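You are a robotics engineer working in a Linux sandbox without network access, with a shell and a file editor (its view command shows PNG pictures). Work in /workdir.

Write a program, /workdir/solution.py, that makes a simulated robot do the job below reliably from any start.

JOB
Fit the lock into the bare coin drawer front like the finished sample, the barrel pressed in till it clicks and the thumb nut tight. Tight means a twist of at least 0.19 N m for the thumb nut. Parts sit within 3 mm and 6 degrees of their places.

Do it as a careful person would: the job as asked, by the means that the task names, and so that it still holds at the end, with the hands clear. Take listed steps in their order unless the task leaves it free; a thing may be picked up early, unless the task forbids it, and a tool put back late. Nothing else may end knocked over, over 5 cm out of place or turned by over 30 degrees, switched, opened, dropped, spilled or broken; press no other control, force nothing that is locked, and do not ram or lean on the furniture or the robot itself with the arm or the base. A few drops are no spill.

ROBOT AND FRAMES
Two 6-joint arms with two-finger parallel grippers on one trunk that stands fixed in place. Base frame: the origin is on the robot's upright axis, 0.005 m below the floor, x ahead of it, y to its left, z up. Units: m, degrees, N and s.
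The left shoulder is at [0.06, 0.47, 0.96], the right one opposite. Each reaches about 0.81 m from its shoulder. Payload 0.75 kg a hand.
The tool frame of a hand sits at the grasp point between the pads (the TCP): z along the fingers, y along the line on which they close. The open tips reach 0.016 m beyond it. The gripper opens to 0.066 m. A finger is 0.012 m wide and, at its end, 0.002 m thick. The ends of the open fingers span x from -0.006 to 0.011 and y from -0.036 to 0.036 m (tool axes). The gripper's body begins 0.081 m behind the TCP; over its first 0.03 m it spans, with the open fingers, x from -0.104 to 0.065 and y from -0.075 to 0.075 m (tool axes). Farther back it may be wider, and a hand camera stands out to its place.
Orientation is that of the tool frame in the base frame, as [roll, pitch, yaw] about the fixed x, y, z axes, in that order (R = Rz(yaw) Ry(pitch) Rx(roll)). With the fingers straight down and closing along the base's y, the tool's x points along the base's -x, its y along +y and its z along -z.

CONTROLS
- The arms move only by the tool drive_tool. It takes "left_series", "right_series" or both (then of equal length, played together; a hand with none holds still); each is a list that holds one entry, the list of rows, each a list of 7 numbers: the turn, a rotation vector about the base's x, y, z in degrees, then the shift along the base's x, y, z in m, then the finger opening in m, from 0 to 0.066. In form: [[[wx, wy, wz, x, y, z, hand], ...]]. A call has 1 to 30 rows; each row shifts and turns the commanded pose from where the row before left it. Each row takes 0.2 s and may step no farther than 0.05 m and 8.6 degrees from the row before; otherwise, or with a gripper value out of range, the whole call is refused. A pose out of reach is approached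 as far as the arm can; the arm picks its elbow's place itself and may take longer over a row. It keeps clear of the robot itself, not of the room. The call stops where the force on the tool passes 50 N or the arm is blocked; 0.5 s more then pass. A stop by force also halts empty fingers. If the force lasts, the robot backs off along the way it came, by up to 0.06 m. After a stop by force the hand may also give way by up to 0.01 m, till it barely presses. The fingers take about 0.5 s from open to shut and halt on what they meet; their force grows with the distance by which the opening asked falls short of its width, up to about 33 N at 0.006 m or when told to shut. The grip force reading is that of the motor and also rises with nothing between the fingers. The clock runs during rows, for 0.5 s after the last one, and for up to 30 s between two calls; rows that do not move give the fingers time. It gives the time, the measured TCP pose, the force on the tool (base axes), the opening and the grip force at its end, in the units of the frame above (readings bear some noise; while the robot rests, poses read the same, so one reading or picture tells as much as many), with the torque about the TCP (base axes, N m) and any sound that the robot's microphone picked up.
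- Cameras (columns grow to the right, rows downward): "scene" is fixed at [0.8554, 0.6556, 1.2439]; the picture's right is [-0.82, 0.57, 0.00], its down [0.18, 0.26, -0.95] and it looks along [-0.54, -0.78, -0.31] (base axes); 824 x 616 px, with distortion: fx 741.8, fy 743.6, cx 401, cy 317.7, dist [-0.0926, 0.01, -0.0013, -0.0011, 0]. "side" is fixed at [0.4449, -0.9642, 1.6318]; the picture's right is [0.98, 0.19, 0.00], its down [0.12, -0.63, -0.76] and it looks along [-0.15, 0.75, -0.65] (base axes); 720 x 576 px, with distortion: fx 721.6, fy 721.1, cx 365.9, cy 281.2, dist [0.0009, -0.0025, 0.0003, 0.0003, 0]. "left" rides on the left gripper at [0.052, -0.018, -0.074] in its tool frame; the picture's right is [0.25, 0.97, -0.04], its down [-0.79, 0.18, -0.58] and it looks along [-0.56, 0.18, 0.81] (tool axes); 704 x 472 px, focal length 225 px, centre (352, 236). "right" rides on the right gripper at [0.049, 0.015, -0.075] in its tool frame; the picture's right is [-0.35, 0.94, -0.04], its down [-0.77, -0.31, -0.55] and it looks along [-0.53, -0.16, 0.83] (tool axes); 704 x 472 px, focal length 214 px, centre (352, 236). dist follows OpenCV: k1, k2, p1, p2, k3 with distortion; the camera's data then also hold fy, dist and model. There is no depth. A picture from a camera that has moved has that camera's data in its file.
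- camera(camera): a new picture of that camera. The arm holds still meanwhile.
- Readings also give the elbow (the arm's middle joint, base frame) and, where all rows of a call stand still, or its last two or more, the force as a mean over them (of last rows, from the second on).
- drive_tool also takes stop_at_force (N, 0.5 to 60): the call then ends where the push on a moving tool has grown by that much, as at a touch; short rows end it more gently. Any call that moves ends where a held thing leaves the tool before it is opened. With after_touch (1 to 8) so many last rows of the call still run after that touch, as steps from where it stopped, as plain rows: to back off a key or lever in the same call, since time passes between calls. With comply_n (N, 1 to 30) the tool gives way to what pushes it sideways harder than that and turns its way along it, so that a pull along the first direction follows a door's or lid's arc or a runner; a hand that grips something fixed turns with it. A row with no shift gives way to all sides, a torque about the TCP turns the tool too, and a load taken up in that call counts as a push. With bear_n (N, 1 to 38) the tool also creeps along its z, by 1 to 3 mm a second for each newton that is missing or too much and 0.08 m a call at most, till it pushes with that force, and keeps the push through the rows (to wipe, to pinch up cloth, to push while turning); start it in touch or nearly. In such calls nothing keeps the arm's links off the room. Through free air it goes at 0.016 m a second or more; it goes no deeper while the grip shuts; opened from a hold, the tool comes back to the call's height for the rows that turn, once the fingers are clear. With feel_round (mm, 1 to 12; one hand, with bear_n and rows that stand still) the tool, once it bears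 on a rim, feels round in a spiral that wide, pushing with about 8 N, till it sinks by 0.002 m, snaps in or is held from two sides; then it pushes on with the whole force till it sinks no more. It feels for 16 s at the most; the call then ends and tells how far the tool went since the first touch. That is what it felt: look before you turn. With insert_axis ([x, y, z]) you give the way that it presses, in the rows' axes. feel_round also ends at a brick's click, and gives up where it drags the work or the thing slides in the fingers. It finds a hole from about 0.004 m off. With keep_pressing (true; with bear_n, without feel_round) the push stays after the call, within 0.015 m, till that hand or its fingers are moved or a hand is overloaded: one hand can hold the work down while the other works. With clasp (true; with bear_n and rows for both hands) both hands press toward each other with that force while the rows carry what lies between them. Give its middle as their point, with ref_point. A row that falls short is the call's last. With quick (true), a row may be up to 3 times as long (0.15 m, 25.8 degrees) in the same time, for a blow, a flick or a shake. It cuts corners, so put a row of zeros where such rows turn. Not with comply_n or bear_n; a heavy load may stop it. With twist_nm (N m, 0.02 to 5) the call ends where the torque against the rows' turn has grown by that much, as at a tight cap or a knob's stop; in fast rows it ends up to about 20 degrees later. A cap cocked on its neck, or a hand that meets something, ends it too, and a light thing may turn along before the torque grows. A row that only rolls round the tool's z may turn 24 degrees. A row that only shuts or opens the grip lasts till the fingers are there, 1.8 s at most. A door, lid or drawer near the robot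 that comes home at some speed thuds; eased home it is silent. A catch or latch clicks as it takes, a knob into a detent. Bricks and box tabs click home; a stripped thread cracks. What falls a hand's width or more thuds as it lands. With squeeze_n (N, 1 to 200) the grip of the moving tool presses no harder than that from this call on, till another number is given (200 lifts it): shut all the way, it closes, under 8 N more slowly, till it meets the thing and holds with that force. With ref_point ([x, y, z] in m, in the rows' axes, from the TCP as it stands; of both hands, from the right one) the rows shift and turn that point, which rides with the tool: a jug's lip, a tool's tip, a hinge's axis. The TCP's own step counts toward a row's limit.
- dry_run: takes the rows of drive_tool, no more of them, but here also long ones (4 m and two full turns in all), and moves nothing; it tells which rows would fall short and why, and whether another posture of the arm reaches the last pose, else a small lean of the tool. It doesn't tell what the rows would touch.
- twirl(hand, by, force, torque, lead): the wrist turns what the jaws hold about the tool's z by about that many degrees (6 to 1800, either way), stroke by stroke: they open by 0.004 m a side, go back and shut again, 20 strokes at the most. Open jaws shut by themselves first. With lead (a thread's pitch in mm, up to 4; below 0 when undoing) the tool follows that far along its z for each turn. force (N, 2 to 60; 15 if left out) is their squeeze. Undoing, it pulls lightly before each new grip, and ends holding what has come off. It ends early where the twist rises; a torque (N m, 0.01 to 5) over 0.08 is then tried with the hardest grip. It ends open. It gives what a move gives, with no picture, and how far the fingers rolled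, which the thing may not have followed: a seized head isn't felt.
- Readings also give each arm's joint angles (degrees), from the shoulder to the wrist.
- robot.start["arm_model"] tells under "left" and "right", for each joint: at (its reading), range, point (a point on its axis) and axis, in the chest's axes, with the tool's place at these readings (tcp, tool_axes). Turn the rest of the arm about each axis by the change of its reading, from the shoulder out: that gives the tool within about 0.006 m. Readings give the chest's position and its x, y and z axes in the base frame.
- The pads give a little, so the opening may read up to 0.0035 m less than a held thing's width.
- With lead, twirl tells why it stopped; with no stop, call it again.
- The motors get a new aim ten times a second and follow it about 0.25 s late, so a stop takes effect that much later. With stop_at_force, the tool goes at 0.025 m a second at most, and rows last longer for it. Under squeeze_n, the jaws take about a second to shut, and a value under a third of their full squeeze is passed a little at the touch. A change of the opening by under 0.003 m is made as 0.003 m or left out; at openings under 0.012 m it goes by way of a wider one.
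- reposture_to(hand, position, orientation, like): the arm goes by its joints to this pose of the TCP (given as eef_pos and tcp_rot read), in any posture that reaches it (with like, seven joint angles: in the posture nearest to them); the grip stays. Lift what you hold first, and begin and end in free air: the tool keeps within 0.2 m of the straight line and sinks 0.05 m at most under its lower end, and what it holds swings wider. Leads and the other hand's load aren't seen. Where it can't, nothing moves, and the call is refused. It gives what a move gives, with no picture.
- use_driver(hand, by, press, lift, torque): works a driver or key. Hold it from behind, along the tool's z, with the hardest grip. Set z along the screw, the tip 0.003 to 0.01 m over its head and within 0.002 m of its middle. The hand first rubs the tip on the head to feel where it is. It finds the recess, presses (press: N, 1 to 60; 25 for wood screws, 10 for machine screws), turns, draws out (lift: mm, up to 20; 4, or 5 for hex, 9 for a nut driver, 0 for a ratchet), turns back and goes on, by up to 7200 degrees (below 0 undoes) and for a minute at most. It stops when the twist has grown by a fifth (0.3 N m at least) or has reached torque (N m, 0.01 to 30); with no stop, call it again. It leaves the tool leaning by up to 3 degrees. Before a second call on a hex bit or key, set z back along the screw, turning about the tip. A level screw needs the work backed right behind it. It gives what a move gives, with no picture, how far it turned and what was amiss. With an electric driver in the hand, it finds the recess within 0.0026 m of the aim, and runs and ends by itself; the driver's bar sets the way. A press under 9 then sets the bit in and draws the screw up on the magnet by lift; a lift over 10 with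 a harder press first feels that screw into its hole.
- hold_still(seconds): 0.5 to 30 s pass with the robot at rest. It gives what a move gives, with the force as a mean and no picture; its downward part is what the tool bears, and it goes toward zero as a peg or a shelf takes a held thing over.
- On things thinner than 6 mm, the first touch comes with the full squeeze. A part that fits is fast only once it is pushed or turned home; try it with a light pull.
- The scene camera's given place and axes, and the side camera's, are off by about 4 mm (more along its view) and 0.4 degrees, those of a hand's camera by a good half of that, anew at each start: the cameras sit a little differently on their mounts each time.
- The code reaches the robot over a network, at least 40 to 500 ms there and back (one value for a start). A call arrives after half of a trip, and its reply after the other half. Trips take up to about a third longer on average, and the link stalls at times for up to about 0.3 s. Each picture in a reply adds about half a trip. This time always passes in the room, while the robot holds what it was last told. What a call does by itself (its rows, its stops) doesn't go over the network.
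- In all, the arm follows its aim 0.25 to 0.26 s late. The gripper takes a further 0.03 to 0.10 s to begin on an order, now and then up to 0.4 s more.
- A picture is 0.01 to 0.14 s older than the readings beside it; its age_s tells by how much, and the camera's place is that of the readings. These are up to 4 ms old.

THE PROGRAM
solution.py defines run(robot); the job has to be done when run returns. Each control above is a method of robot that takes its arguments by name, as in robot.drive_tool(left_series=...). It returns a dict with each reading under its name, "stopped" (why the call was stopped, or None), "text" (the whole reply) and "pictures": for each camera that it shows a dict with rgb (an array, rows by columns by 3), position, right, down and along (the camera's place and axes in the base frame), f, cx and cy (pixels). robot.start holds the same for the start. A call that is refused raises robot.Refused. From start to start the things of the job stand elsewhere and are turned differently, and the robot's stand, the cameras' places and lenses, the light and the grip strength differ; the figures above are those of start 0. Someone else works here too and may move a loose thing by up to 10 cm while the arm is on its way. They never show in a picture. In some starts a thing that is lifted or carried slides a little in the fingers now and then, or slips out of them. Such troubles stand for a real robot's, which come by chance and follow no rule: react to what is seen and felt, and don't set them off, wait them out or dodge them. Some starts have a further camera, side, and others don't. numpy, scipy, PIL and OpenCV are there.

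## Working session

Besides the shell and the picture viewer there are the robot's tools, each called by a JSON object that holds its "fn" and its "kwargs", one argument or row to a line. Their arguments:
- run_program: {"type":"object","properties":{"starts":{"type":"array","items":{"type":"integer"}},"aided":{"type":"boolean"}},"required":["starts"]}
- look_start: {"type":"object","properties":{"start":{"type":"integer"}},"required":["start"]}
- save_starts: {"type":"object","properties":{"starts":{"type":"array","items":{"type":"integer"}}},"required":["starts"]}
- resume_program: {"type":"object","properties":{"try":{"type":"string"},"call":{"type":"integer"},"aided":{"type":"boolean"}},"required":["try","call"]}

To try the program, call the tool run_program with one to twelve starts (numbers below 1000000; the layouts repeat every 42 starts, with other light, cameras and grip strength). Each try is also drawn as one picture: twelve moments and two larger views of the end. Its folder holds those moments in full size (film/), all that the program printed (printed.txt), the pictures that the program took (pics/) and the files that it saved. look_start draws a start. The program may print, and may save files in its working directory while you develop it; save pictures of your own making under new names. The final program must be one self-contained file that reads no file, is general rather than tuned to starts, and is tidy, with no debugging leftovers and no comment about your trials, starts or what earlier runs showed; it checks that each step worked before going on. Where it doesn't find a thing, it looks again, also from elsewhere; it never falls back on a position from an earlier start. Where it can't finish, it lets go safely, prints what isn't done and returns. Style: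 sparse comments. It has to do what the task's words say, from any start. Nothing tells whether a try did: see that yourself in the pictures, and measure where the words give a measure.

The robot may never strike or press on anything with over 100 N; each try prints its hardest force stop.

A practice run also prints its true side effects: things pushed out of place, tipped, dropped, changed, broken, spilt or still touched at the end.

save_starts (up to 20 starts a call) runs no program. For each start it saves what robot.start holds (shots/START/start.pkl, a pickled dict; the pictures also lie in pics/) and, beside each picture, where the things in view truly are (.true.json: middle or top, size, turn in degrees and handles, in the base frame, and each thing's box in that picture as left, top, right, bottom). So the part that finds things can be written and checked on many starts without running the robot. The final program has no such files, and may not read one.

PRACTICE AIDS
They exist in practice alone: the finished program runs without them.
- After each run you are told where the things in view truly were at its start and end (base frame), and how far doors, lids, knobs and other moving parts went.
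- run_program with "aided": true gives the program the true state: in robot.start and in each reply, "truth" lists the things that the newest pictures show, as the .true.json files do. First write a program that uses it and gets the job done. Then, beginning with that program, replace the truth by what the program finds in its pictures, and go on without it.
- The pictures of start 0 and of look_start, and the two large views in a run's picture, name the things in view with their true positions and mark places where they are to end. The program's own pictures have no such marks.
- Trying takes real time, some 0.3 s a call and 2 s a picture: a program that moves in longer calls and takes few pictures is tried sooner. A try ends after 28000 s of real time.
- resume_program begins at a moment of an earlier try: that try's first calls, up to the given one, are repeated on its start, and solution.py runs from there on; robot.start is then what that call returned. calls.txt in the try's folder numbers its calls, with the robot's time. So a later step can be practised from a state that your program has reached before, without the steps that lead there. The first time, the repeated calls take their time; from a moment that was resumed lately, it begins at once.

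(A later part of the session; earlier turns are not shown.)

View /workdir/tmp/c.png

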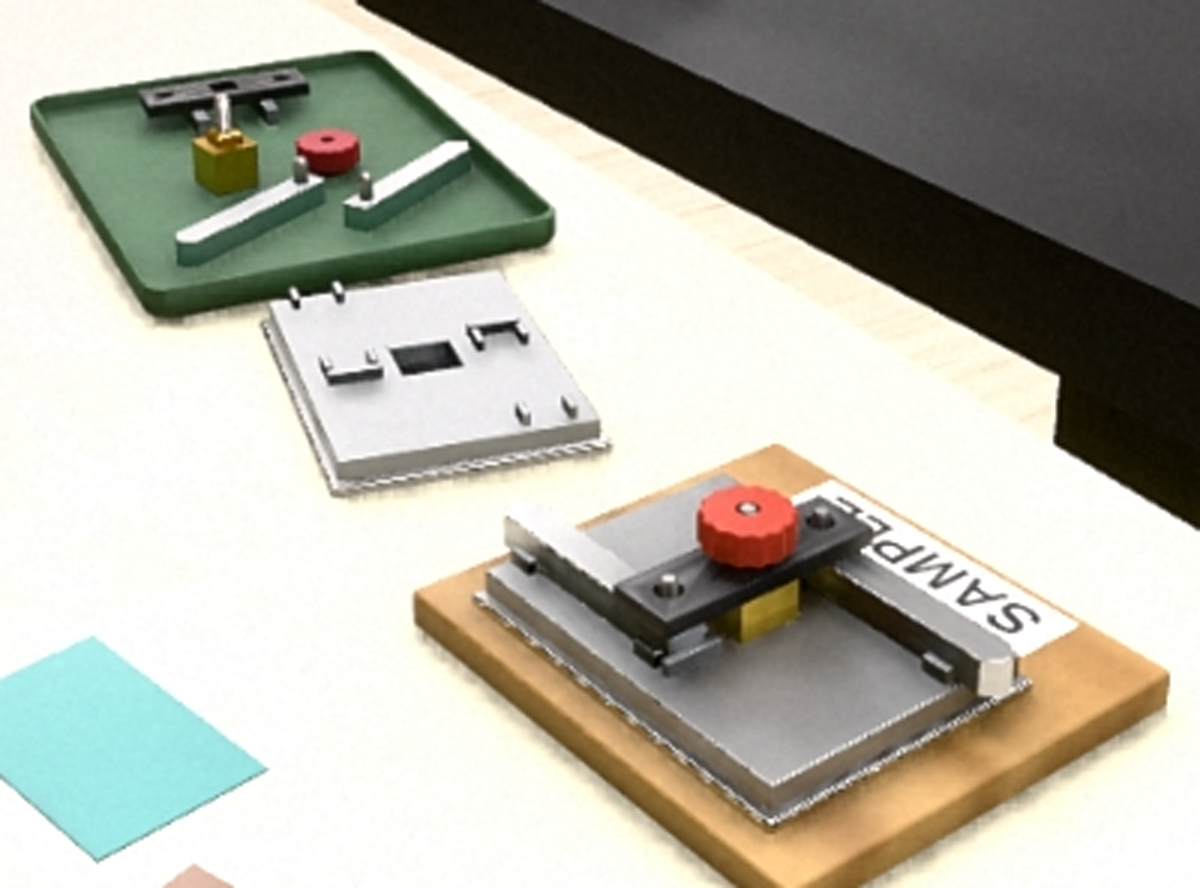

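View /workdir/tmp/d.png

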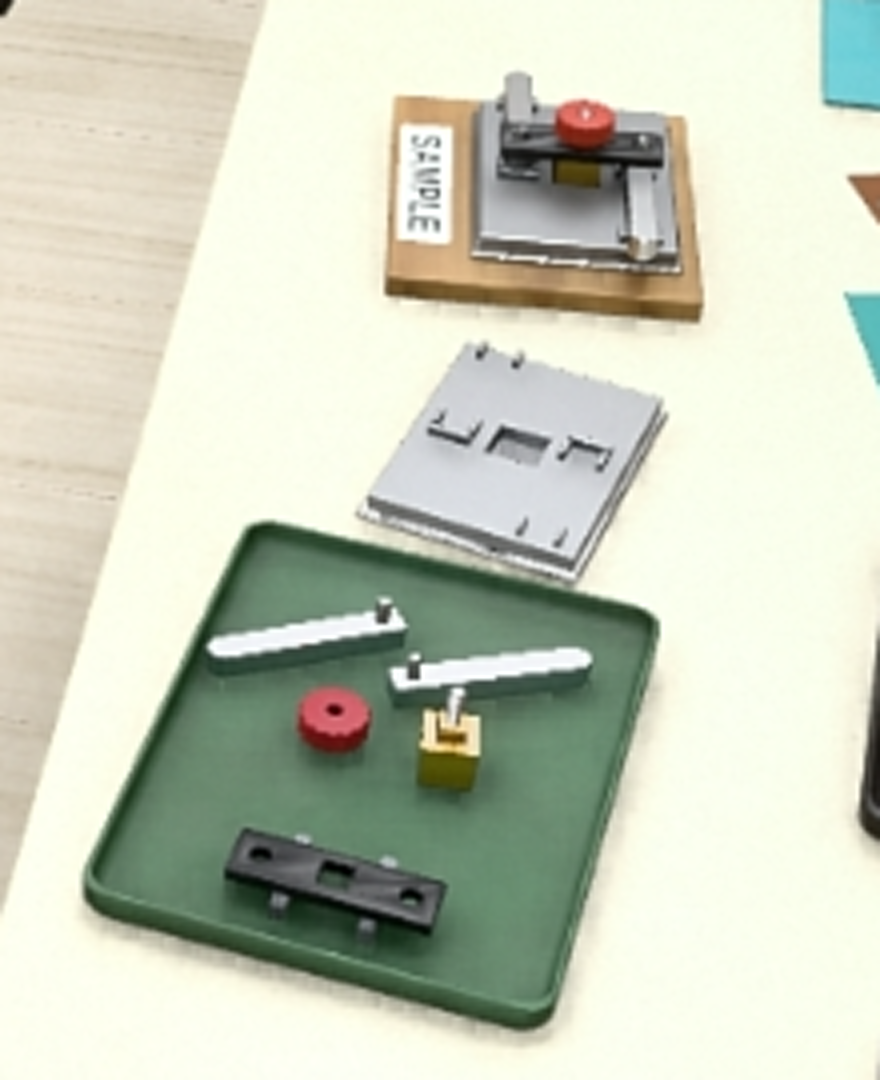

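```bash
cd /workdir; cat > summ.py <<'E'
import json,glob,pickle,numpy as np
for s in range(46):
    th={}
    for f in sorted(glob.glob(f'shots/{s}/pics/*.true.json')):
        for t in json.load(open(f))['things']:
            th[(t['name'],tuple(t['centre']))]=t
    d=pickle.load(open(f'shots/{s}/start.pkl','rb'))
    o=f"{s} {'S' if 'side' in d['pictures'] else '-'} "
    for k in sorted(th):
        t=th[k]
        n=t['name'].split()[-1][:4]
        if n in('samp','tray'): o+=f"{n} {t['centre'][0]*1000:.0f},{t['centre'][1]*1000:.0f} y{t['yaw']:.0f}|"
        elif n=='fron': o+=f"{n} {t['centre'][0]*1000:.0f},{t['centre'][1]*1000:.0f},{t['foot_top_z'][0]*1000:.0f} {[int(round(x*1000)) for x in t['size']]} y{t['yaw']:.0f}|".replace(', ',',')
        else: o+=f"{n} {[int(round(x*1000)) for x in t['size']]} y{t['yaw']:.0f}{' T%d'%t['tilt'] if t['tilt'] else ''}|".replace(', ',',')
    print(o)
E
python3 summ.py
```

```text
0 S fron 503,43,865 [130,97,18] y-107|tray 461,-154 y-100|barr [21,21,41] y2|cam [23,76,6] y-101|samp 506,245 y-87|bar [80,12,22] y-155|bar [80,12,22] y21|nut [28,28,14] y-63|
1 S fron 465,91,854 [125,93,17] y-76|coin [26,26,2] y109|tray 403,-140 y-93|toke [25,25,2] y89|toke [25,25,2] y94|toke [25,25,2] y-125|toke [25,25,2] y-56|barr [20,20,40] y37|cam [22,73,6] y77|samp 448,329 y-98|bar [77,12,21] y-111|bar [77,12,21] y-104|coin [24,24,2] y125|card [86,54,1] y-149|card [86,54,1] y-118 T180|nut [27,27,14] y-155|
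2 S fron 427,211,854 [118,88,16] y-99|coin [26,26,2] y120|tray 457,-79 y-70|toke [25,25,2] y106|toke [25,25,2] y100|toke [25,25,2] y-114|toke [25,25,2] y178|toke [25,25,2] y-45|barr [19,19,37] y-16|cam [21,69,6] y99|samp 421,404 y-71|bar [73,11,20] y-37|bar [73,11,20] y73|coin [24,24,2] y136|card [86,54,1] y-16|nut [25,25,13] y11|
3 S 
4 S fron 470,174,856 [132,99,18] y-81|coin [26,26,2] y118|tray 449,-50 y-95|toke [25,25,2] y103|toke [25,25,2] y-116|toke [25,25,2] y175|barr [21,21,42] y-126|cam [23,78,6] y113|samp 419,370 y-95|bar [82,13,22] y-57|bar [82,13,22] y-113|coin [24,24,2] y11|coin [24,24,2] y96|card [86,54,1] y-49|card [86,54,1] y-91|nut [28,28,15] y-20|
5 S fron 489,116,851 [127,95,17] y-92|tray 498,-175 y-83|barr [20,20,40] y32|cam [22,75,6] y-116|samp 481,285 y-96|bar [79,12,21] y-21|bar [79,12,21] y103|nut [27,27,14] y-61|
6 S fron 405,135,868 [124,92,17] y-68|coin [26,26,2] y127|tray 438,-88 y-87|toke [25,25,2] y112|toke [25,25,2] y-176|toke [25,25,2] y-107|barr [20,20,39] y107|cam [22,73,6] y-84|samp 376,352 y-110|bar [77,12,21] y-155|bar [77,12,21] y107|coin [24,24,2] y142|coin [24,24,2] y104|card [86,54,1] y-28 T180|card [86,54,1] y-97|nut [26,26,14] y-143|
7 S fron 472,-14,853 [124,93,17] y-70|coin [26,26,2] y120|tray 414,-228 y-96|toke [25,25,2] y105|toke [25,25,2] y177|barr [20,20,39] y-99|cam [22,73,6] y-108|samp 422,186 y-70|bar [77,12,21] y139|bar [77,12,21] y-81|coin [24,24,2] y135|coin [24,24,2] y13|coin [24,24,2] y98|card [86,54,1] y-42|card [86,54,1] y-145|nut [27,27,14] y110|
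8 S fron 478,78,852 [129,96,17] y-92|coin [26,26,2] y123|tray 477,-210 y-76|toke [25,25,2] y108|toke [25,25,2] y102|toke [25,25,2] y-112|barr [20,20,41] y103|cam [23,76,6] y109|samp 458,263 y-71|bar [80,12,21] y-98|bar [80,12,21] y98|card [86,54,1] y-85 T180|card [86,54,1] y-71|nut [28,28,14] y-176|
9 S fron 464,88,854 [119,89,16] y-85|tray 649,-68 y78|coin [26,26,2] y109|tray 406,-165 y-93|toke [25,25,2] y89|toke [25,25,2] y95|toke [25,25,2] y-125|toke [25,25,2] y-56|barr [19,19,38] y172|cam [21,70,6] y-120|samp 465,317 y-75|bar [74,11,20] y-127|bar [74,11,20] y-108|coin [24,24,2] y125|card [86,54,1] y-119 T180|nut [25,25,13] y-123|
10 S 
11 S fron 460,164,863 [120,90,16] y-78|tray 436,-67 y-100|toke [25,25,2] y99|toke [25,25,2] y93|barr [19,19,38] y27|cam [21,71,6] y-104|samp 485,354 y-91|bar [75,11,20] y-139|bar [75,11,20] y8|card [86,54,1] y-66 T180|nut [26,26,13] y-137|
12 S fron 428,150,866 [117,87,16] y-95|coin [26,26,2] y117|tray 400,-140 y-105|toke [25,25,2] y102|toke [25,25,2] y97|toke [25,25,2] y-117|toke [25,25,2] y174|barr [19,19,37] y3|cam [20,69,6] y88|samp 413,358 y-77|bar [72,11,19] y-51|bar [72,11,19] y-103|coin [24,24,2] y133|coin [24,24,2] y10|coin [24,24,2] y95|nut [25,25,13] y41|
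13 S fron 513,34,865 [126,94,17] y-93|coin [26,26,2] y124|tray 483,-207 y-91|toke [25,25,2] y109|toke [25,25,2] y103|toke [25,25,2] y-179|barr [20,20,40] y122|cam [22,74,6] y-103|samp 486,278 y-76|bar [78,12,21] y95|bar [78,12,21] y72|card [86,54,1] y-59|nut [27,27,14] y10|
14 S fron 426,-97,860 [118,88,16] y-94|tray 621,-182 y85|coin [26,26,2] y116|coin [26,26,2] y-87|tray 391,-292 y-95|toke [25,25,2] y101|toke [25,25,2] y95|toke [25,25,2] y-119|toke [25,25,2] y-50|barr [19,19,37] y-20|cam [21,69,6] y-60|samp 426,202 y-117|bar [73,11,20] y99|bar [73,11,20] y89|coin [24,24,2] y131|nut [25,25,13] y-113|
15 S fron 529,-20,851 [117,87,16] y-117|tray 514,-247 y-100|toke [25,25,2] y89|toke [25,25,2] y95|barr [19,19,37] y89|cam [20,69,6] y84|samp 530,170 y-103|bar [72,11,19] y-74|bar [72,11,19] y82|nut [25,25,13] y-136|
16 S fron 466,163,855 [119,89,16] y-123|coin [26,26,2] y119|tray 411,-96 y-88|toke [25,25,2] y104|toke [25,25,2] y98|toke [25,25,2] y-115|toke [25,25,2] y176|barr [19,19,38] y96|cam [21,70,6] y90|samp 416,369 y-80|bar [74,11,20] y97|bar [74,11,20] y100|coin [24,24,2] y134|coin [24,24,2] y97|card [86,54,1] y-76|nut [26,26,13] y-172|
17 S 
18 S fron 436,151,867 [119,89,16] y-74|coin [26,26,2] y126|tray 430,-129 y-82|toke [25,25,2] y111|toke [25,25,2] y-177|toke [25,25,2] y-108|barr [19,19,38] y178|cam [21,70,6] y-114|samp 364,341 y-74|bar [74,11,20] y-84|bar [74,11,20] y10|coin [24,24,2] y141|coin [24,24,2] y19|card [86,54,1] y-128|card [86,54,1] y-74 T180|nut [26,26,13] y-42|
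19 S fron 407,121,853 [132,98,18] y-97|tray 623,-70 y75|coin [26,26,2] y106|tray 398,-161 y-94|toke [25,25,2] y86|toke [25,25,2] y91|toke [25,25,2] y-128|toke [25,25,2] y163|toke [25,25,2] y-59|barr [21,21,42] y139|cam [23,77,6] y78|samp 433,341 y-96|bar [81,13,22] y115|bar [81,13,22] y139|coin [24,24,2] y121|nut [28,28,15] y98|
20 S fron 510,-21,855 [124,93,17] y-103|coin [26,26,2] y115|coin [26,26,2] y-87|tray 487,-242 y-94|toke [25,25,2] y101|toke [25,25,2] y95|toke [25,25,2] y-119|toke [25,25,2] y-50|barr [20,20,39] y-65|cam [22,73,6] y67|samp 534,212 y-89|bar [77,12,21] y-48|bar [77,12,21] y92|coin [24,24,2] y131|coin [24,24,2] y-161|nut [27,27,14] y-68|
21 S fron 440,48,860 [127,95,17] y-99|coin [26,26,2] y108|coin [26,26,2] y-94|tray 442,-175 y-87|toke [25,25,2] y88|toke [25,25,2] y93|toke [25,25,2] y-126|toke [25,25,2] y-57|barr [20,20,40] y-43|cam [22,74,6] y107|samp 476,268 y-70|bar [79,12,21] y94|bar [79,12,21] y68|coin [24,24,2] y123|coin [24,24,2] y-169|nut [27,27,14] y-18|
22 S fron 389,155,864 [121,90,16] y-82|coin [26,26,2] y122|tray 456,-121 y-85|toke [25,25,2] y107|toke [25,25,2] y179|barr [19,19,38] y21|cam [21,71,6] y-104|samp 384,356 y-94|bar [75,12,20] y-71|bar [75,12,20] y156|coin [24,24,2] y137|coin [24,24,2] y15|coin [24,24,2] y100|card [86,54,1] y-116|card [86,54,1] y-115|nut [26,26,13] y-129|
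23 S fron 469,19,863 [118,88,16] y-81|tray 693,-78 y97|coin [26,26,2] y129|tray 483,-192 y-86|toke [25,25,2] y114|toke [25,25,2] y-174|toke [25,25,2] y108|toke [25,25,2] y-106|barr [19,19,37] y-171|cam [21,69,6] y-89|samp 437,259 y-103|bar [73,11,20] y21|bar [73,11,20] y90|coin [24,24,2] y144|card [86,54,1] y-118|nut [25,25,13] y91|
24 S fron 439,191,855 [119,89,16] y-77|coin [26,26,2] y120|tray 453,-61 y-98|toke [25,25,2] y105|toke [25,25,2] y177|barr [19,19,38] y-43|cam [21,70,6] y59|samp 410,434 y-62|bar [74,11,20] y64|bar [74,11,20] y-16|coin [24,24,2] y135|coin [24,24,2] y12|coin [24,24,2] y98|card [86,54,1] y-76 T180|card [86,54,1] y-119|nut [26,26,13] y-13|
25 S 
26 S fron 433,145,863 [129,96,17] y-108|coin [26,26,2] y131|tray 406,-76 y-94|toke [25,25,2] y116|toke [25,25,2] y-172|toke [25,25,2] y110|barr [20,20,41] y-177|cam [22,76,6] y75|samp 403,362 y-89|bar [80,12,21] y142|bar [80,12,21] y128|coin [24,24,2] y24|coin [24,24,2] y109|card [86,54,1] y-26|card [86,54,1] y-87|nut [28,28,14] y175|
27 S fron 402,144,866 [119,89,16] y-84|coin [26,26,2] y134|tray 426,-57 y-85|toke [25,25,2] y119|toke [25,25,2] y-169|toke [25,25,2] y-100|barr [19,19,38] y160|cam [21,70,6] y97|samp 426,406 y-95|bar [74,11,20] y-61|bar [74,11,20] y113|coin [24,24,2] y149|coin [24,24,2] y112|coin [24,24,2] y26|card [86,54,1] y-78|nut [25,25,13] y168|
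28 S fron 493,133,851 [122,91,17] y-85|coin [26,26,2] y126|tray 507,-106 y-98|toke [25,25,2] y111|toke [25,25,2] y-177|barr [19,19,39] y96|cam [21,72,6] y-94|samp 474,300 y-79|bar [76,12,20] y-138|bar [76,12,20] y39|card [86,54,1] y-92|nut [26,26,14] y166|
29 S fron 477,181,858 [117,87,16] y-104|coin [26,26,2] y117|tray 453,-40 y-91|toke [25,25,2] y102|toke [25,25,2] y96|toke [25,25,2] y-117|toke [25,25,2] y174|toke [25,25,2] y-49|barr [18,18,37] y-140|cam [20,68,6] y95|samp 423,432 y-120|bar [72,11,19] y-133|bar [72,11,19] y86|card [86,54,1] y-119|nut [25,25,13] y-32|
30 S fron 446,170,858 [119,89,16] y-102|coin [26,26,2] y125|tray 453,-83 y-94|toke [25,25,2] y-178|barr [19,19,38] y20|cam [21,70,6] y105|samp 418,359 y-85|bar [74,11,20] y86|bar [74,11,20] y-12|card [86,54,1] y-147|card [86,54,1] y157 T180|nut [25,25,13] y-109|
31 S fron 414,97,854 [122,91,16] y-115|coin [26,26,2] y120|tray 398,-120 y-96|toke [25,25,2] y105|toke [25,25,2] y99|toke [25,25,2] y-114|toke [25,25,2] y177|toke [25,25,2] y-46|barr [19,19,39] y-76|cam [21,72,6] y90|samp 420,353 y-83|bar [75,12,20] y-71|bar [75,12,20] y-75|coin [24,24,2] y135|card [86,54,1] y-54 T180|nut [26,26,14] y133|
32 S fron 434,101,860 [123,91,17] y-97|coin [26,26,2] y132|tray 447,-111 y-84|toke [25,25,2] y117|toke [25,25,2] y-171|barr [19,19,39] y86|cam [21,72,6] y98|samp 381,351 y-90|bar [76,12,20] y-134|bar [76,12,20] y94|card [86,54,1] y-73|card [86,54,1] y150 T180|nut [26,26,14] y100|
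33 S fron 381,107,868 [125,93,17] y-78|coin [26,26,2] y136|tray 410,-123 y-96|toke [25,25,2] y-167|toke [25,25,2] y121|toke [25,25,2] y-99|toke [25,25,2] y115|barr [20,20,39] y41|cam [22,73,6] y-102|samp 371,323 y-99|bar [77,12,21] y26|bar [77,12,21] y-84|coin [24,24,2] y113|card [86,54,1] y84 T180|card [86,54,1] y-96|nut [27,27,14] y101|
34 S fron 463,130,862 [128,95,17] y-132|coin [26,26,2] y119|tray 461,-114 y-108|toke [25,25,2] y104|toke [25,25,2] y98|toke [25,25,2] y-115|toke [25,25,2] y176|toke [25,25,2] y-47|barr [20,20,40] y50|cam [22,75,6] y74|samp 491,374 y-83|bar [79,12,21] y88|bar [79,12,21] y92|coin [24,24,2] y134|nut [27,27,14] y70|
35 S fron 461,-7,865 [123,92,17] y-71|tray 665,-186 y85|coin [26,26,2] y116|tray 431,-303 y-102|toke [25,25,2] y101|toke [25,25,2] y95|toke [25,25,2] y-118|toke [25,25,2] y173|toke [25,25,2] y-50|barr [20,20,39] y110|cam [21,72,6] y53|samp 518,227 y-75|bar [76,12,20] y86|bar [76,12,20] y-125|coin [24,24,2] y131|nut [26,26,14] y153|
36 S fron 408,139,851 [129,97,17] y-108|coin [26,26,2] y123|tray 390,-136 y-95|toke [25,25,2] y109|toke [25,25,2] y103|toke [25,25,2] y-179|toke [25,25,2] y-111|brus [126,46,36] y117|barr [21,21,41] y4|cam [23,76,6] y82|samp 432,314 y-108|bar [80,12,22] y111|bar [80,12,22] y-84|coin [24,24,2] y101|card [86,54,1] y-139|nut [28,28,14] y-145|
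37 S fron 461,109,868 [121,90,16] y-65|coin [26,26,2] y121|tray 474,-125 y-89|toke [25,25,2] y106|toke [25,25,2] y178|barr [19,19,38] y125|cam [21,71,6] y-83|samp 424,299 y-109|bar [75,11,20] y90|bar [75,11,20] y-96|card [86,54,1] y160 T180|nut [26,26,13] y0|
38 S fron 417,179,863 [126,94,17] y-85|coin [26,26,2] y107|tray 416,-103 y-97|toke [25,25,2] y86|toke [25,25,2] y92|toke [25,25,2] y-127|toke [25,25,2] y-59|toke [25,25,2] y164|barr [20,20,40] y-167|cam [22,74,6] y106|samp 421,369 y-82|bar [78,12,21] y28|bar [78,12,21] y-92|card [86,54,1] y-130|card [86,54,1] y-27 T180|nut [27,27,14] y128|
39 S fron 401,122,865 [117,87,16] y-66|coin [26,26,2] y120|tray 430,-114 y-84|toke [25,25,2] y106|toke [25,25,2] y100|toke [25,25,2] y-114|toke [25,25,2] y178|toke [25,25,2] y-45|barr [19,19,37] y111|cam [20,69,6] y105|samp 427,368 y-112|bar [72,11,19] y32|bar [72,11,19] y89|coin [24,24,2] y136|card [86,54,1] y97 T180|nut [25,25,13] y12|
40 S fron 376,193,860 [118,88,16] y-108|coin [26,26,2] y126|tray 391,-49 y-85|toke [25,25,2] y111|toke [25,25,2] y-177|toke [25,25,2] y105|toke [25,25,2] y-108|barr [19,19,37] y96|cam [21,69,6] y-53|samp 378,388 y-60|bar [73,11,20] y14|bar [73,11,20] y-67|coin [24,24,2] y104|card [86,54,1] y-79|card [86,54,1] y94 T180|nut [25,25,13] y-26|
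41 S fron 438,140,858 [118,88,16] y-111|coin [26,26,2] y100|tray 409,-108 y-100|toke [25,25,2] y79|toke [25,25,2] y85|toke [25,25,2] y-134|toke [25,25,2] y157|barr [19,19,37] y170|cam [21,69,6] y83|samp 458,369 y-94|bar [73,11,20] y136|bar [73,11,20] y94|coin [24,24,2] y115|coin [24,24,2] y-7|card [86,54,1] y-72|nut [25,25,13] y-119|
42 S fron 503,43,865 [130,97,18] y-107|tray 461,-154 y-100|toke [25,25,2] y99|toke [25,25,2] y93|toke [25,25,2] y-120|barr [21,21,41] y2|cam [23,76,6] y-101|samp 506,245 y-87|bar [80,12,22] y-155|bar [80,12,22] y21|nut [28,28,14] y-63|
43 S fron 465,91,854 [125,93,17] y-76|coin [26,26,2] y109|tray 403,-140 y-93|toke [25,25,2] y89|toke [25,25,2] y94|toke [25,25,2] y-125|toke [25,25,2] y167|barr [20,20,40] y37|cam [22,73,6] y77|samp 448,329 y-98|bar [77,12,21] y-111|bar [77,12,21] y-104|coin [24,24,2] y125|coin [24,24,2] y2|card [86,54,1] y-118 T180|nut [27,27,14] y-155|
44 S fron 427,211,854 [118,88,16] y-99|coin [26,26,2] y120|tray 457,-79 y-70|toke [25,25,2] y106|toke [25,25,2] y178|brus [123,45,34] y97|barr [19,19,37] y-16|cam [21,69,6] y99|samp 421,404 y-71|bar [73,11,20] y-37|bar [73,11,20] y73|coin [24,24,2] y13|coin [24,24,2] y98|card [86,54,1] y-16|card [86,54,1] y-66|nut [25,25,13] y11|
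45 S 
```

```bash
cd /workdir; cat > mont.py <<'E'
import sys,cv2,numpy as np
def mont(ims,cols,w):
    out=[]
    for im in ims:
        h=int(ims[0].shape[0]*w/ims[0].shape[1])
        out.append(cv2.resize(im,(w,h),interpolation=cv2.INTER_AREA if w<im.shape[1] else cv2.INTER_CUBIC))
    while len(out)%cols: out.append(out[0]*0)
    return np.vstack([np.hstack(out[i:i+cols]) for i in range(0,len(out),cols)])
if __name__=='__main__':
    o,cols,w=sys.argv[1],int(sys.argv[2]),int(sys.argv[3])
    ims=[]
    for f in sys.argv[4:]:
        im=cv2.imread(f); cv2.putText(im,f[-28:],(5,25),0,0.8,(255,0,255),2); ims.append(im)
    cv2.imwrite(o,mont(ims,cols,w))
E
python3 mont.py tmp/c.png 4 480 shots/{1,2,3,4,5,6,7,8,9,10,11,12}/pics/000_scene.png
python3 -c "
import pickle,numpy as np
np.set_printoptions(precision=2,suppress=True)
for s in range(46):
    d=pickle.load(open(f'shots/{s}/start.pkl','rb'));p=d['pictures']
    print(s,p['scene']['position'],p['scene']['f'],p['side']['position'],p['left']['f'],p['right']['f'],np.array(d['left_eef_pos']),np.array(d['right_eef_pos']))
" | head -24
```

```text
0 [0.86 0.66 1.24] 741.8 [ 0.44 -0.96  1.63] 224.7 214.2 [0.28 0.07 1.08] [ 0.24 -0.67  1.11]
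1 [0.47 0.82 1.37] 727.7 [ 0.56 -0.52  1.57] 242.2 201.6 [0.32 0.15 1.06] [ 0.31 -0.16  1.06]
2 [0.39 0.96 1.19] 763.9 [0.67 0.92 1.87] 235.8 215.3 [0.28 0.22 1.13] [ 0.27 -0.09  1.06]
3 [0.47 0.96 1.19] 741.4 [0.71 0.42 1.7 ] 212.9 206.8 [0.37 0.36 1.09] [ 0.29 -0.03  1.06]
4 [0.34 0.86 1.31] 715.3 [-0.06 -0.76  1.71] 206.3 227.0 [0.29 0.2  1.09] [ 0.36 -0.68  1.06]
5 [0.72 0.69 1.4 ] 701.4 [1.   0.08 1.79] 203.1 246.2 [0.27 0.11 1.1 ] [ 0.32 -0.73  1.05]
6 [0.78 1.04 1.6 ] 748.9 [ 0.19 -0.96  1.64] 203.2 216.7 [0.26 0.13 1.08] [ 0.34 -0.7   1.07]
7 [0.19 0.71 1.25] 756.4 [0.97 0.23 1.48] 215.6 212.1 [0.29 0.03 1.06] [ 0.28 -0.22  1.14]
8 [0.72 0.72 1.29] 742.8 [0.33 1.01 1.66] 219.7 229.5 [0.27 0.1  1.06] [ 0.31 -0.17  1.13]
9 [0.89 0.68 1.19] 756.4 [0.88 0.61 1.94] 240.6 241.4 [0.27 0.1  1.11] [ 0.31 -0.17  1.1 ]
10 [0.93 0.73 1.23] 756.4 [ 0.68 -1.2   1.84] 220.8 216.4 [0.35 0.23 1.09] [ 0.37 -0.67  1.05]
11 [0.23 1.2  1.44] 763.9 [0.74 0.68 1.49] 241.2 230.4 [0.29 0.2  1.12] [ 0.27 -0.1   1.11]
12 [0.8  0.76 1.21] 756.4 [1.01 0.72 1.79] 210.2 223.7 [0.27 0.09 1.08] [ 0.26 -0.12  1.08]
13 [0.57 0.77 1.34] 704.3 [ 0.56 -0.67  1.49] 208.6 234.3 [0.28 0.05 1.07] [ 0.3  -0.19  1.11]
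14 [0.71 0.82 1.37] 741.4 [-0.27 -0.17  1.7 ] 232.9 243.3 [0.4  0.47 1.12] [ 0.29 -0.34  1.13]
15 [1.   0.48 1.23] 763.9 [ 0.77 -0.4   1.67] 215.9 216.4 [0.28 0.07 1.06] [ 0.29 -0.2   1.1 ]
16 [0.44 0.88 1.34] 737.7 [0.97 0.26 1.56] 219.4 205.8 [0.32 0.15 1.07] [ 0.28 -0.05  1.06]
17 [0.76 0.64 1.39] 772.4 [ 0.69 -0.61  2.  ] 195.2 241.7 [0.27 0.09 1.07] [ 0.29 -0.2   1.12]
18 [0.66 0.81 1.23] 756.4 [ 0.44 -0.8   1.83] 217.9 203.0 [0.27 0.11 1.08] [ 0.34 -0.71  1.07]
19 [0.62 0.86 1.16] 741.4 [ 0.46 -0.61  1.5 ] 213.2 211.6 [0.26 0.12 1.1 ] [ 0.27 -0.11  1.06]
20 [0.81 0.67 1.17] 779.3 [1.05 0.15 1.53] 204.1 236.1 [0.28 0.07 1.06] [ 0.38 -0.31  1.1 ]
21 [0.44 0.84 1.18] 756.4 [ 0.79 -0.32  1.65] 245.4 236.0 [0.28 0.09 1.07] [ 0.35 -0.22  1.07]
22 [0.7  0.8  1.23] 768.8 [ 0.97 -0.08  1.86] 227.7 216.7 [0.3  0.19 1.08] [ 0.34 -0.7   1.07]
23 [0.45 0.8  1.29] 762.1 [0.91 0.05 1.67] 224.7 197.6 [0.28 0.06 1.07] [ 0.31 -0.17  1.07]
```

View /workdir/tmp/c.png

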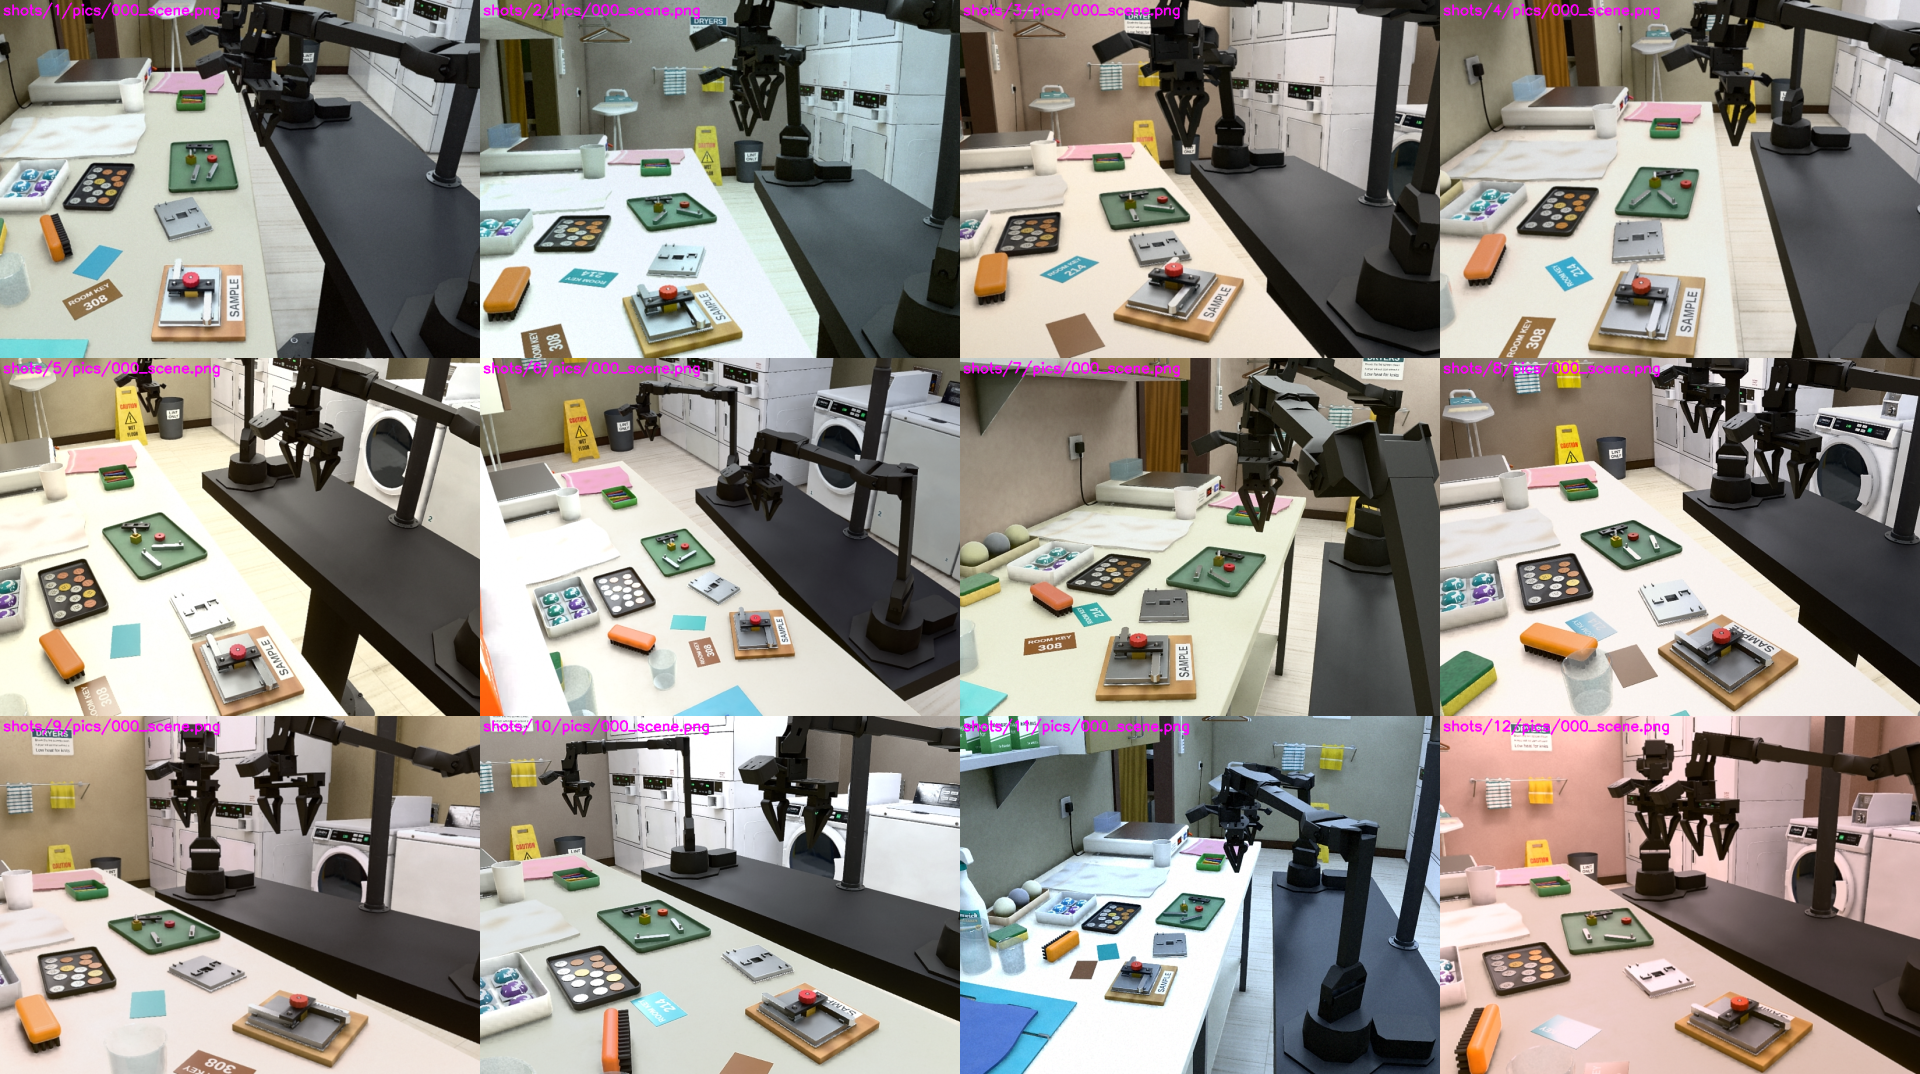

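```bash
cd /workdir; cat > common.py <<'E'
import json,glob,pickle,numpy as np,cv2
def load(s):
    d=pickle.load(open(f'/workdir/shots/{s}/start.pkl','rb'))
    th={}
    for f in sorted(glob.glob(f'/workdir/shots/{s}/pics/*.true.json')):
        for t in json.load(open(f))['things']:
            th[(t['name'],tuple(t['centre']))]=t
    return d,list(th.values())
def get(th,n): return [t for t in th if t['name']==n]
def proj(c,P):
    P=np.asarray(P,float);d=P-np.asarray(c['position'])
    z=d@np.asarray(c['along']);x=d@np.asarray(c['right'])/z;y=d@np.asarray(c['down'])/z
    if 'dist' in c:
        k1,k2,p1,p2,k3=c['dist'];r=x*x+y*y;k=1+k1*r+k2*r*r+k3*r**3
        x,y=x*k+2*p1*x*y+p2*(r+2*x*x),y*k+p1*(r+2*y*y)+2*p2*x*y
    return np.stack([c['f']*x+c['cx'],c.get('fy',c['f'])*y+c['cy']],-1)
E
python3 -c "
from common import *
from mont import mont
ims=[]
for s in [0,1,2,4,5,7,8,9,12,13,15,16,18,19,20,21,22,23,24,26,27,28,29,30]:
    d,th=load(s)
    for n in ['lock sample','bare coin drawer front']:
        t=get(th,n)[0];c=d['pictures']['scene'];u=proj(c,t['centre']);r=0.09*c['f']/np.linalg.norm(t['centre']-c['position'])
        k=120/r
        M=np.array([[k,0,120-k*u[0]],[0,k,85-k*u[1]]]);im=cv2.warpAffine(c['rgb'][...,::-1],M,(240,170),flags=cv2.INTER_CUBIC);cv2.putText(im,str(s),(2,14),0,.5,(255,0,255));ims.append(im)
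cv2.imwrite('tmp/c.png',mont(ims,8,240))
"
```

```text
(no output)
```

View /workdir/tmp/c.png

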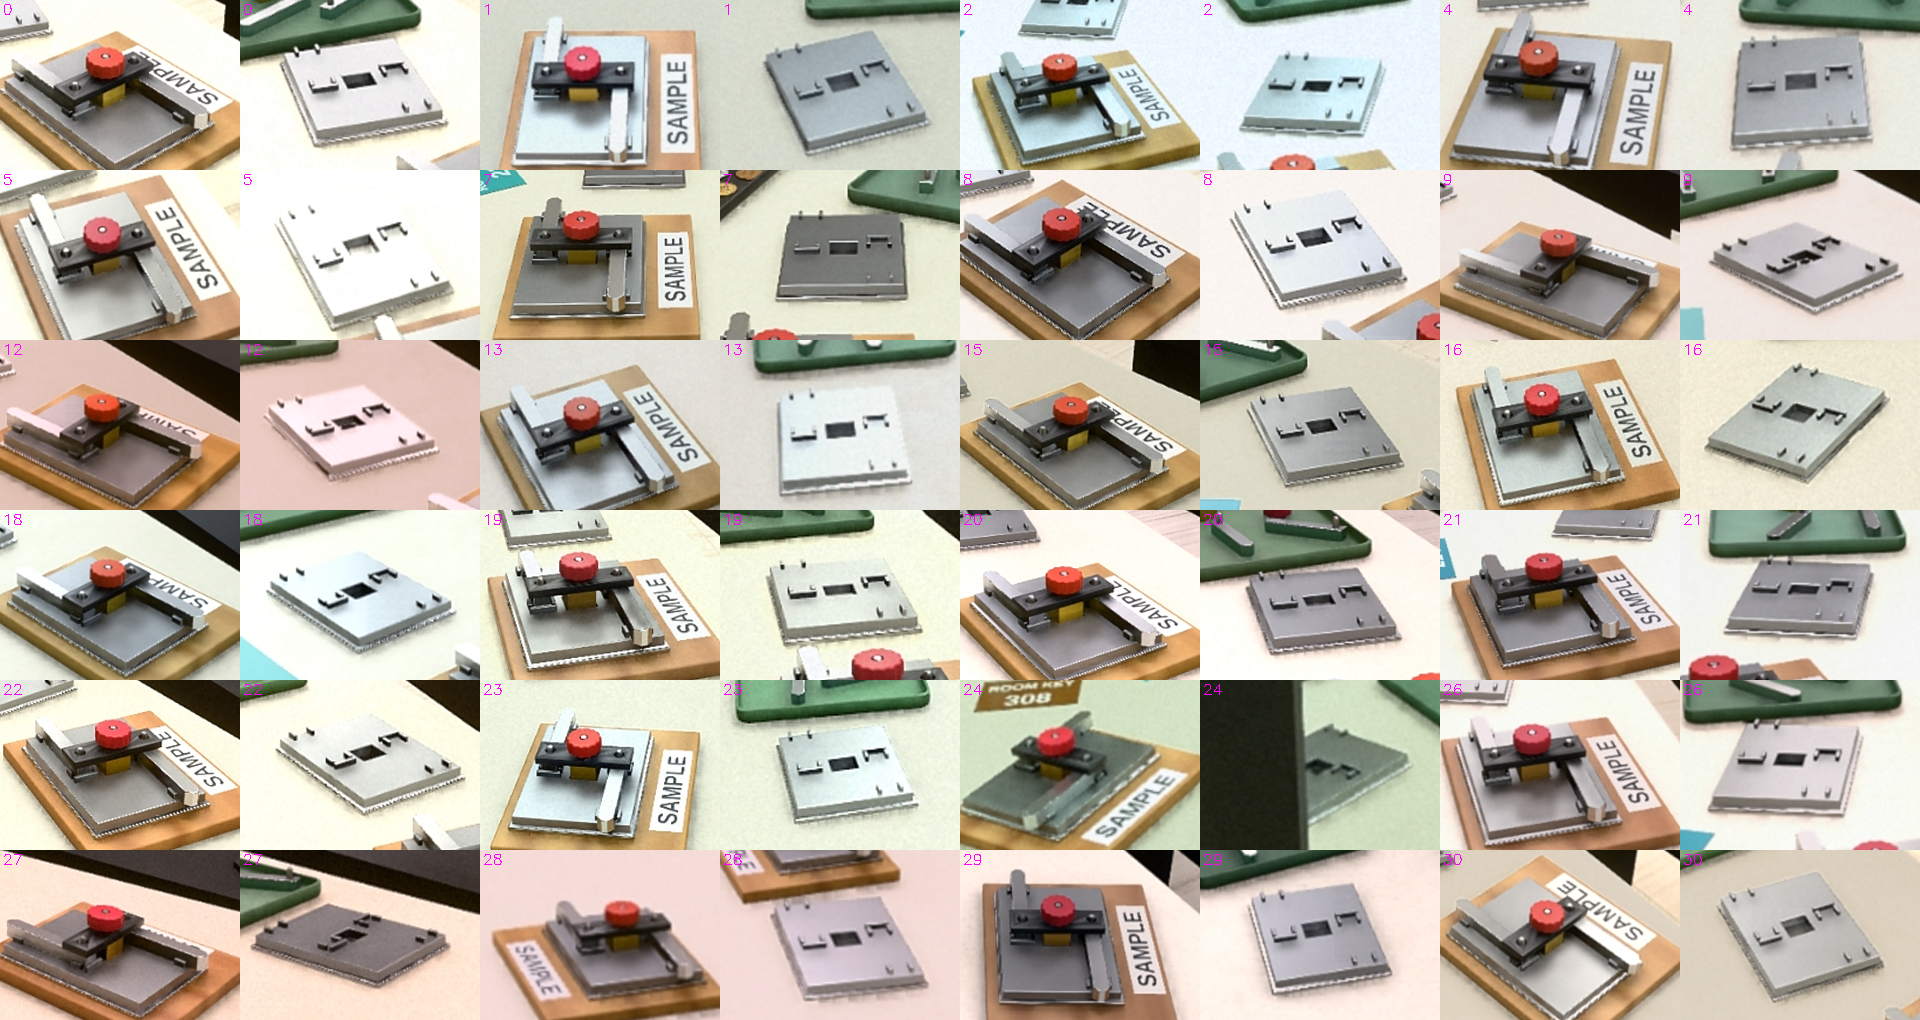

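```bash
cd /workdir; python3 -c "
from common import *
L=np.array([.06,.47]);R=np.array([.06,-.47])
A={}
for s in range(42):
    d,th=load(s)
    if not th: continue
    f=get(th,'bare coin drawer front')[0];k=f['size'][0]/.126
    o='%2d '%s
    for n in ['bare coin drawer front','lock barrel','locking bar','lock cam','thumb nut']:
        for t in get(th,n):
            c=np.array(t['centre'][:2]);o+='%s %3.0f/%3.0f  '%(n[-4:],1000*np.linalg.norm(c-L),1000*np.linalg.norm(c-R))
    tr=get(th,'green parts tray')[0];a=np.radians(tr['yaw']);M=np.array([[np.cos(a),np.sin(a)],[-np.sin(a),np.cos(a)]])
    for n in ['lock barrel','locking bar','lock cam','thumb nut']:
        for t in get(th,n): o+='%4.0f,%3.0f '%tuple(1000*M@(np.array(t['centre'][:2])-tr['centre'][:2])/k)
    print(o)
    for t in th:
        A.setdefault(t['name'],[]).append(list(np.array(t['size'])/k*1000)+list((np.array(t['foot_top_z'])-f['foot_top_z'][0])/k*1000))
np.set_printoptions(precision=2,suppress=True)
for n,v in A.items(): print(n,np.mean(v,0),np.std(v,0))
"
```

```text
 0 ront 615/678  rrel 756/528   bar 677/520   bar 724/570   cam 802/455   nut 724/499    -2, 22  -45,-43  -52, 27   77,  1   -4,-21 
 1 ront 555/692  rrel 723/487   bar 643/498   bar 663/528   cam 776/417   nut 699/445    11, 27  -51,-26  -56, 16   89,  2   16,-28 
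 2 ront 449/774  rrel 691/577   bar 623/549   bar 640/614   cam 755/533   nut 680/511     7, 26  -51,-36  -56, 41   85,  4   15,-47 
 4 ront 506/763  rrel 678/566   bar 596/601   bar 633/641   cam 714/504   nut 634/516    21, 17  -49,-22  -57, 34   83, -3   26,-55 
 5 ront 556/726  rrel 819/546   bar 729/533   bar 731/597   cam 862/500   nut 772/506    27, 32  -45,-20  -76, 35   88,  6    3,-23 
 6 ront 481/696  rrel 695/531   bar 622/562   bar 647/609   cam 745/486   nut 663/511    20,  9  -52,-17  -62, 42   83, -0    5,-32 
 7 ront 636/615  rrel 815/421   bar 719/458   bar 762/487   cam 851/384   nut 777/408    30, 13  -64,-21  -50, 35   80,  2    6,-22 
 8 ront 573/689  rrel 815/520   bar 742/470   bar 743/547   cam 874/476   nut 805/469     7, 32  -45,-40  -68, 32   77,  3   14,-18 
 9 ront 556/689  rrel 783/467   bar 647/480   bar 702/532   cam 790/409   nut 720/433    45, 47  -67,-46  -59, 47   83, -2   13,-29 
11 ront 504/750  rrel 672/569   bar 596/598   bar 650/614   cam 711/491   nut 648/533    -4, 28  -69,-21  -53, 40   79,  1    9,-21 
12 ront 488/721  rrel 744/447   bar 623/541   bar 700/532   cam 763/396   nut 675/426    48, 21  -93,-23  -46, 46   97, -5   24,-65 
13 ront 629/678  rrel 844/517   bar 725/537   bar 761/564   cam 868/459   nut 790/481    29, 39  -81,-12  -69, 33   82,  0    2,-19 
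14 ront 675/523  rrel 851/394   bar 762/385   bar 774/429   cam 893/342   nut 830/320     9, 29  -63,-38  -77, 13   75, -1   26,-55 
15 ront 678/650  rrel 866/504   bar 768/510   bar 814/554   cam 910/462   nut 829/471    17, 10  -69,-54  -66, 15   88, -1    8,-41 
16 ront 509/752  rrel 677/535   bar 607/525   bar 613/583   cam 734/462   nut 677/462    -3, 29  -51,-37  -81, 23   82,  0   35,-41 
18 ront 493/726  rrel 738/514   bar 618/533   bar 671/560   cam 783/461   nut 692/461    26, 30  -86,-30  -55, 34   90,  1    7,-50 
19 ront 492/685  rrel 752/484   bar 676/471   bar 699/508   cam 791/405   nut 689/427    11, 46  -33,-20  -38, 29   81,  5   -2,-47 
20 ront 666/636  rrel 874/495   bar 761/484   bar 803/533   cam 900/442   nut 814/453    32, 31  -56,-42  -53, 25   87, -3    3,-35 
21 ront 568/642  rrel 759/486   bar 678/470   bar 697/536   cam 826/442   nut 750/430     6,  9  -51,-58  -68, 14   84,  2   23,-47 
22 ront 455/706  rrel 746/523   bar 648/535   bar 665/603   cam 787/480   nut 708/475    33, 16  -55,-36  -79, 37   90, -3   23,-52 
23 ront 609/637  rrel 804/516   bar 732/507   bar 753/555   cam 856/478   nut 781/456    12, 18  -49,-30  -56, 27   82,  5   20,-51 
24 ront 471/762  rrel 692/553   bar 578/624   bar 660/615   cam 728/501   nut 637/538    31, 15  -92,-33  -37, 34   93,  3    7,-45 
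26 ront 495/719  rrel 679/525   bar 604/545   bar 600/599   cam 714/456   nut 641/462    21, 26  -38,-19  -75, 20   84, -5   33,-59 
27 ront 472/703  rrel 677/578   bar 563/559   bar 605/603   cam 712/503   nut 657/493    14, 49  -64,-58  -58, 19   83,  2   42,-46 
28 ront 549/742  rrel 755/570   bar 655/592   bar 715/616   cam 782/521   nut 704/518    23, 15  -60,-48  -40, 16   79, -3   25,-63 
29 ront 507/773  rrel 685/576   bar 565/601   bar 609/649   cam 708/523   nut 620/572    35, 28  -66,-53  -73, 26   87, -3   -9,-29 
30 ront 489/747  rrel 699/566   bar 608/561   bar 632/611   cam 744/493   nut 670/497     5, 28  -54,-53  -74,  9   87, -0   29,-54 
31 ront 514/668  rrel 727/480   bar 613/495   bar 635/537   cam 748/428   nut 670/442    37, 32  -46,-54  -62,  4   83,  2   21,-49 
32 ront 525/683  rrel 743/526   bar 621/537   bar 672/576   cam 767/482   nut 696/509    39, 25  -65,-45  -46, 26   80, -3    7,-19 
33 ront 485/660  rrel 736/503   bar 621/517   bar 669/562   cam 749/436   nut 681/481    27, 44  -57,-37  -58, 40   75, -2    3,-16 
34 ront 527/723  rrel 737/521   bar 680/562   bar 681/596   cam 765/470   nut 710/498    27, 15  -34, -9  -61, 10   81,  5   30,-23 
35 ront 623/613  rrel 886/439   bar 772/429   bar 821/452   cam 917/366   nut 856/393     4, 43  -79,-41  -58, 13   77, -1    8,-12 
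36 ront 480/701  rrel 726/469   bar 645/491   bar 662/514   cam 751/412   nut 697/429    24, 27  -40,-19  -43, 15   73, -4   27,-30 
37 ront 540/704  rrel 765/537   bar 670/553   bar 712/601   cam 788/494   nut 739/479    35, 23  -51,-26  -48, 44   78, -1   44,-45 
38 ront 461/741  rrel 714/504   bar 620/528   bar 664/564   cam 736/449   nut 657/456    30, 26  -43,-34  -42, 32   79, -3   24,-63 
39 ront 487/683  rrel 729/543   bar 611/544   bar 641/578   cam 769/472   nut 702/461    18, 52  -82,-29  -76, 26   89,  6   33,-46 
40 ront 420/734  rrel 637/538   bar 544/563   bar 587/597   cam 681/489   nut 592/522    16, 19  -67,-36  -56, 36   76,  4  -11,-34 
41 ront 502/718  rrel 732/485   bar 620/544   bar 650/591   cam 740/434   nut 660/471    50, 35  -63,-19  -83, 46   90, -2   14,-42 
bare coin drawer front [126.    93.99  17.03   0.    17.14] [0.   0.33 0.26 0.   0.36]
locking bar [78.02 11.92 20.98  4.25 25.26] [0.34 0.28 0.33 0.45 0.48]
lock cam [22.03 73.99  6.17 12.38 18.49] [0.33 0.32 0.23 0.88 1.  ]
lock barrel [20.06 20.06 39.87  4.25 43.97] [0.31 0.31 0.29 0.45 0.58]
thumb nut [26.95 26.95 13.95  4.25 18.23] [0.33 0.33 0.25 0.45 0.54]
lock sample [159.79 139.93  55.93  -0.03  56.04] [0.48 0.45 0.35 0.17 0.49]
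green parts tray [247.95 174.21  14.46  -0.03  14.54] [15.69 11.2   0.96  0.17  0.98]
laundry token [25.76 25.76  2.06  4.15  6.16] [0.95 0.95 0.08 0.5  0.57]
room key card [88.46 55.54  1.03  0.    0.93] [2.99 1.88 0.03 0.   0.3 ]
dollar coin [26.76 26.76  2.06  4.14  6.2 ] [0.94 0.94 0.07 0.53 0.56]
quarter coin [24.78 24.78  2.07  4.13  5.89] [0.88 0.88 0.07 0.54 0.49]
coin tray [203.31 125.    14.9    0.    14.9 ] [15.93  8.1   0.88  0.    0.88]
lint brush [123.07  44.93  35.16   0.    35.16] [0. 0. 0. 0. 0.]
```

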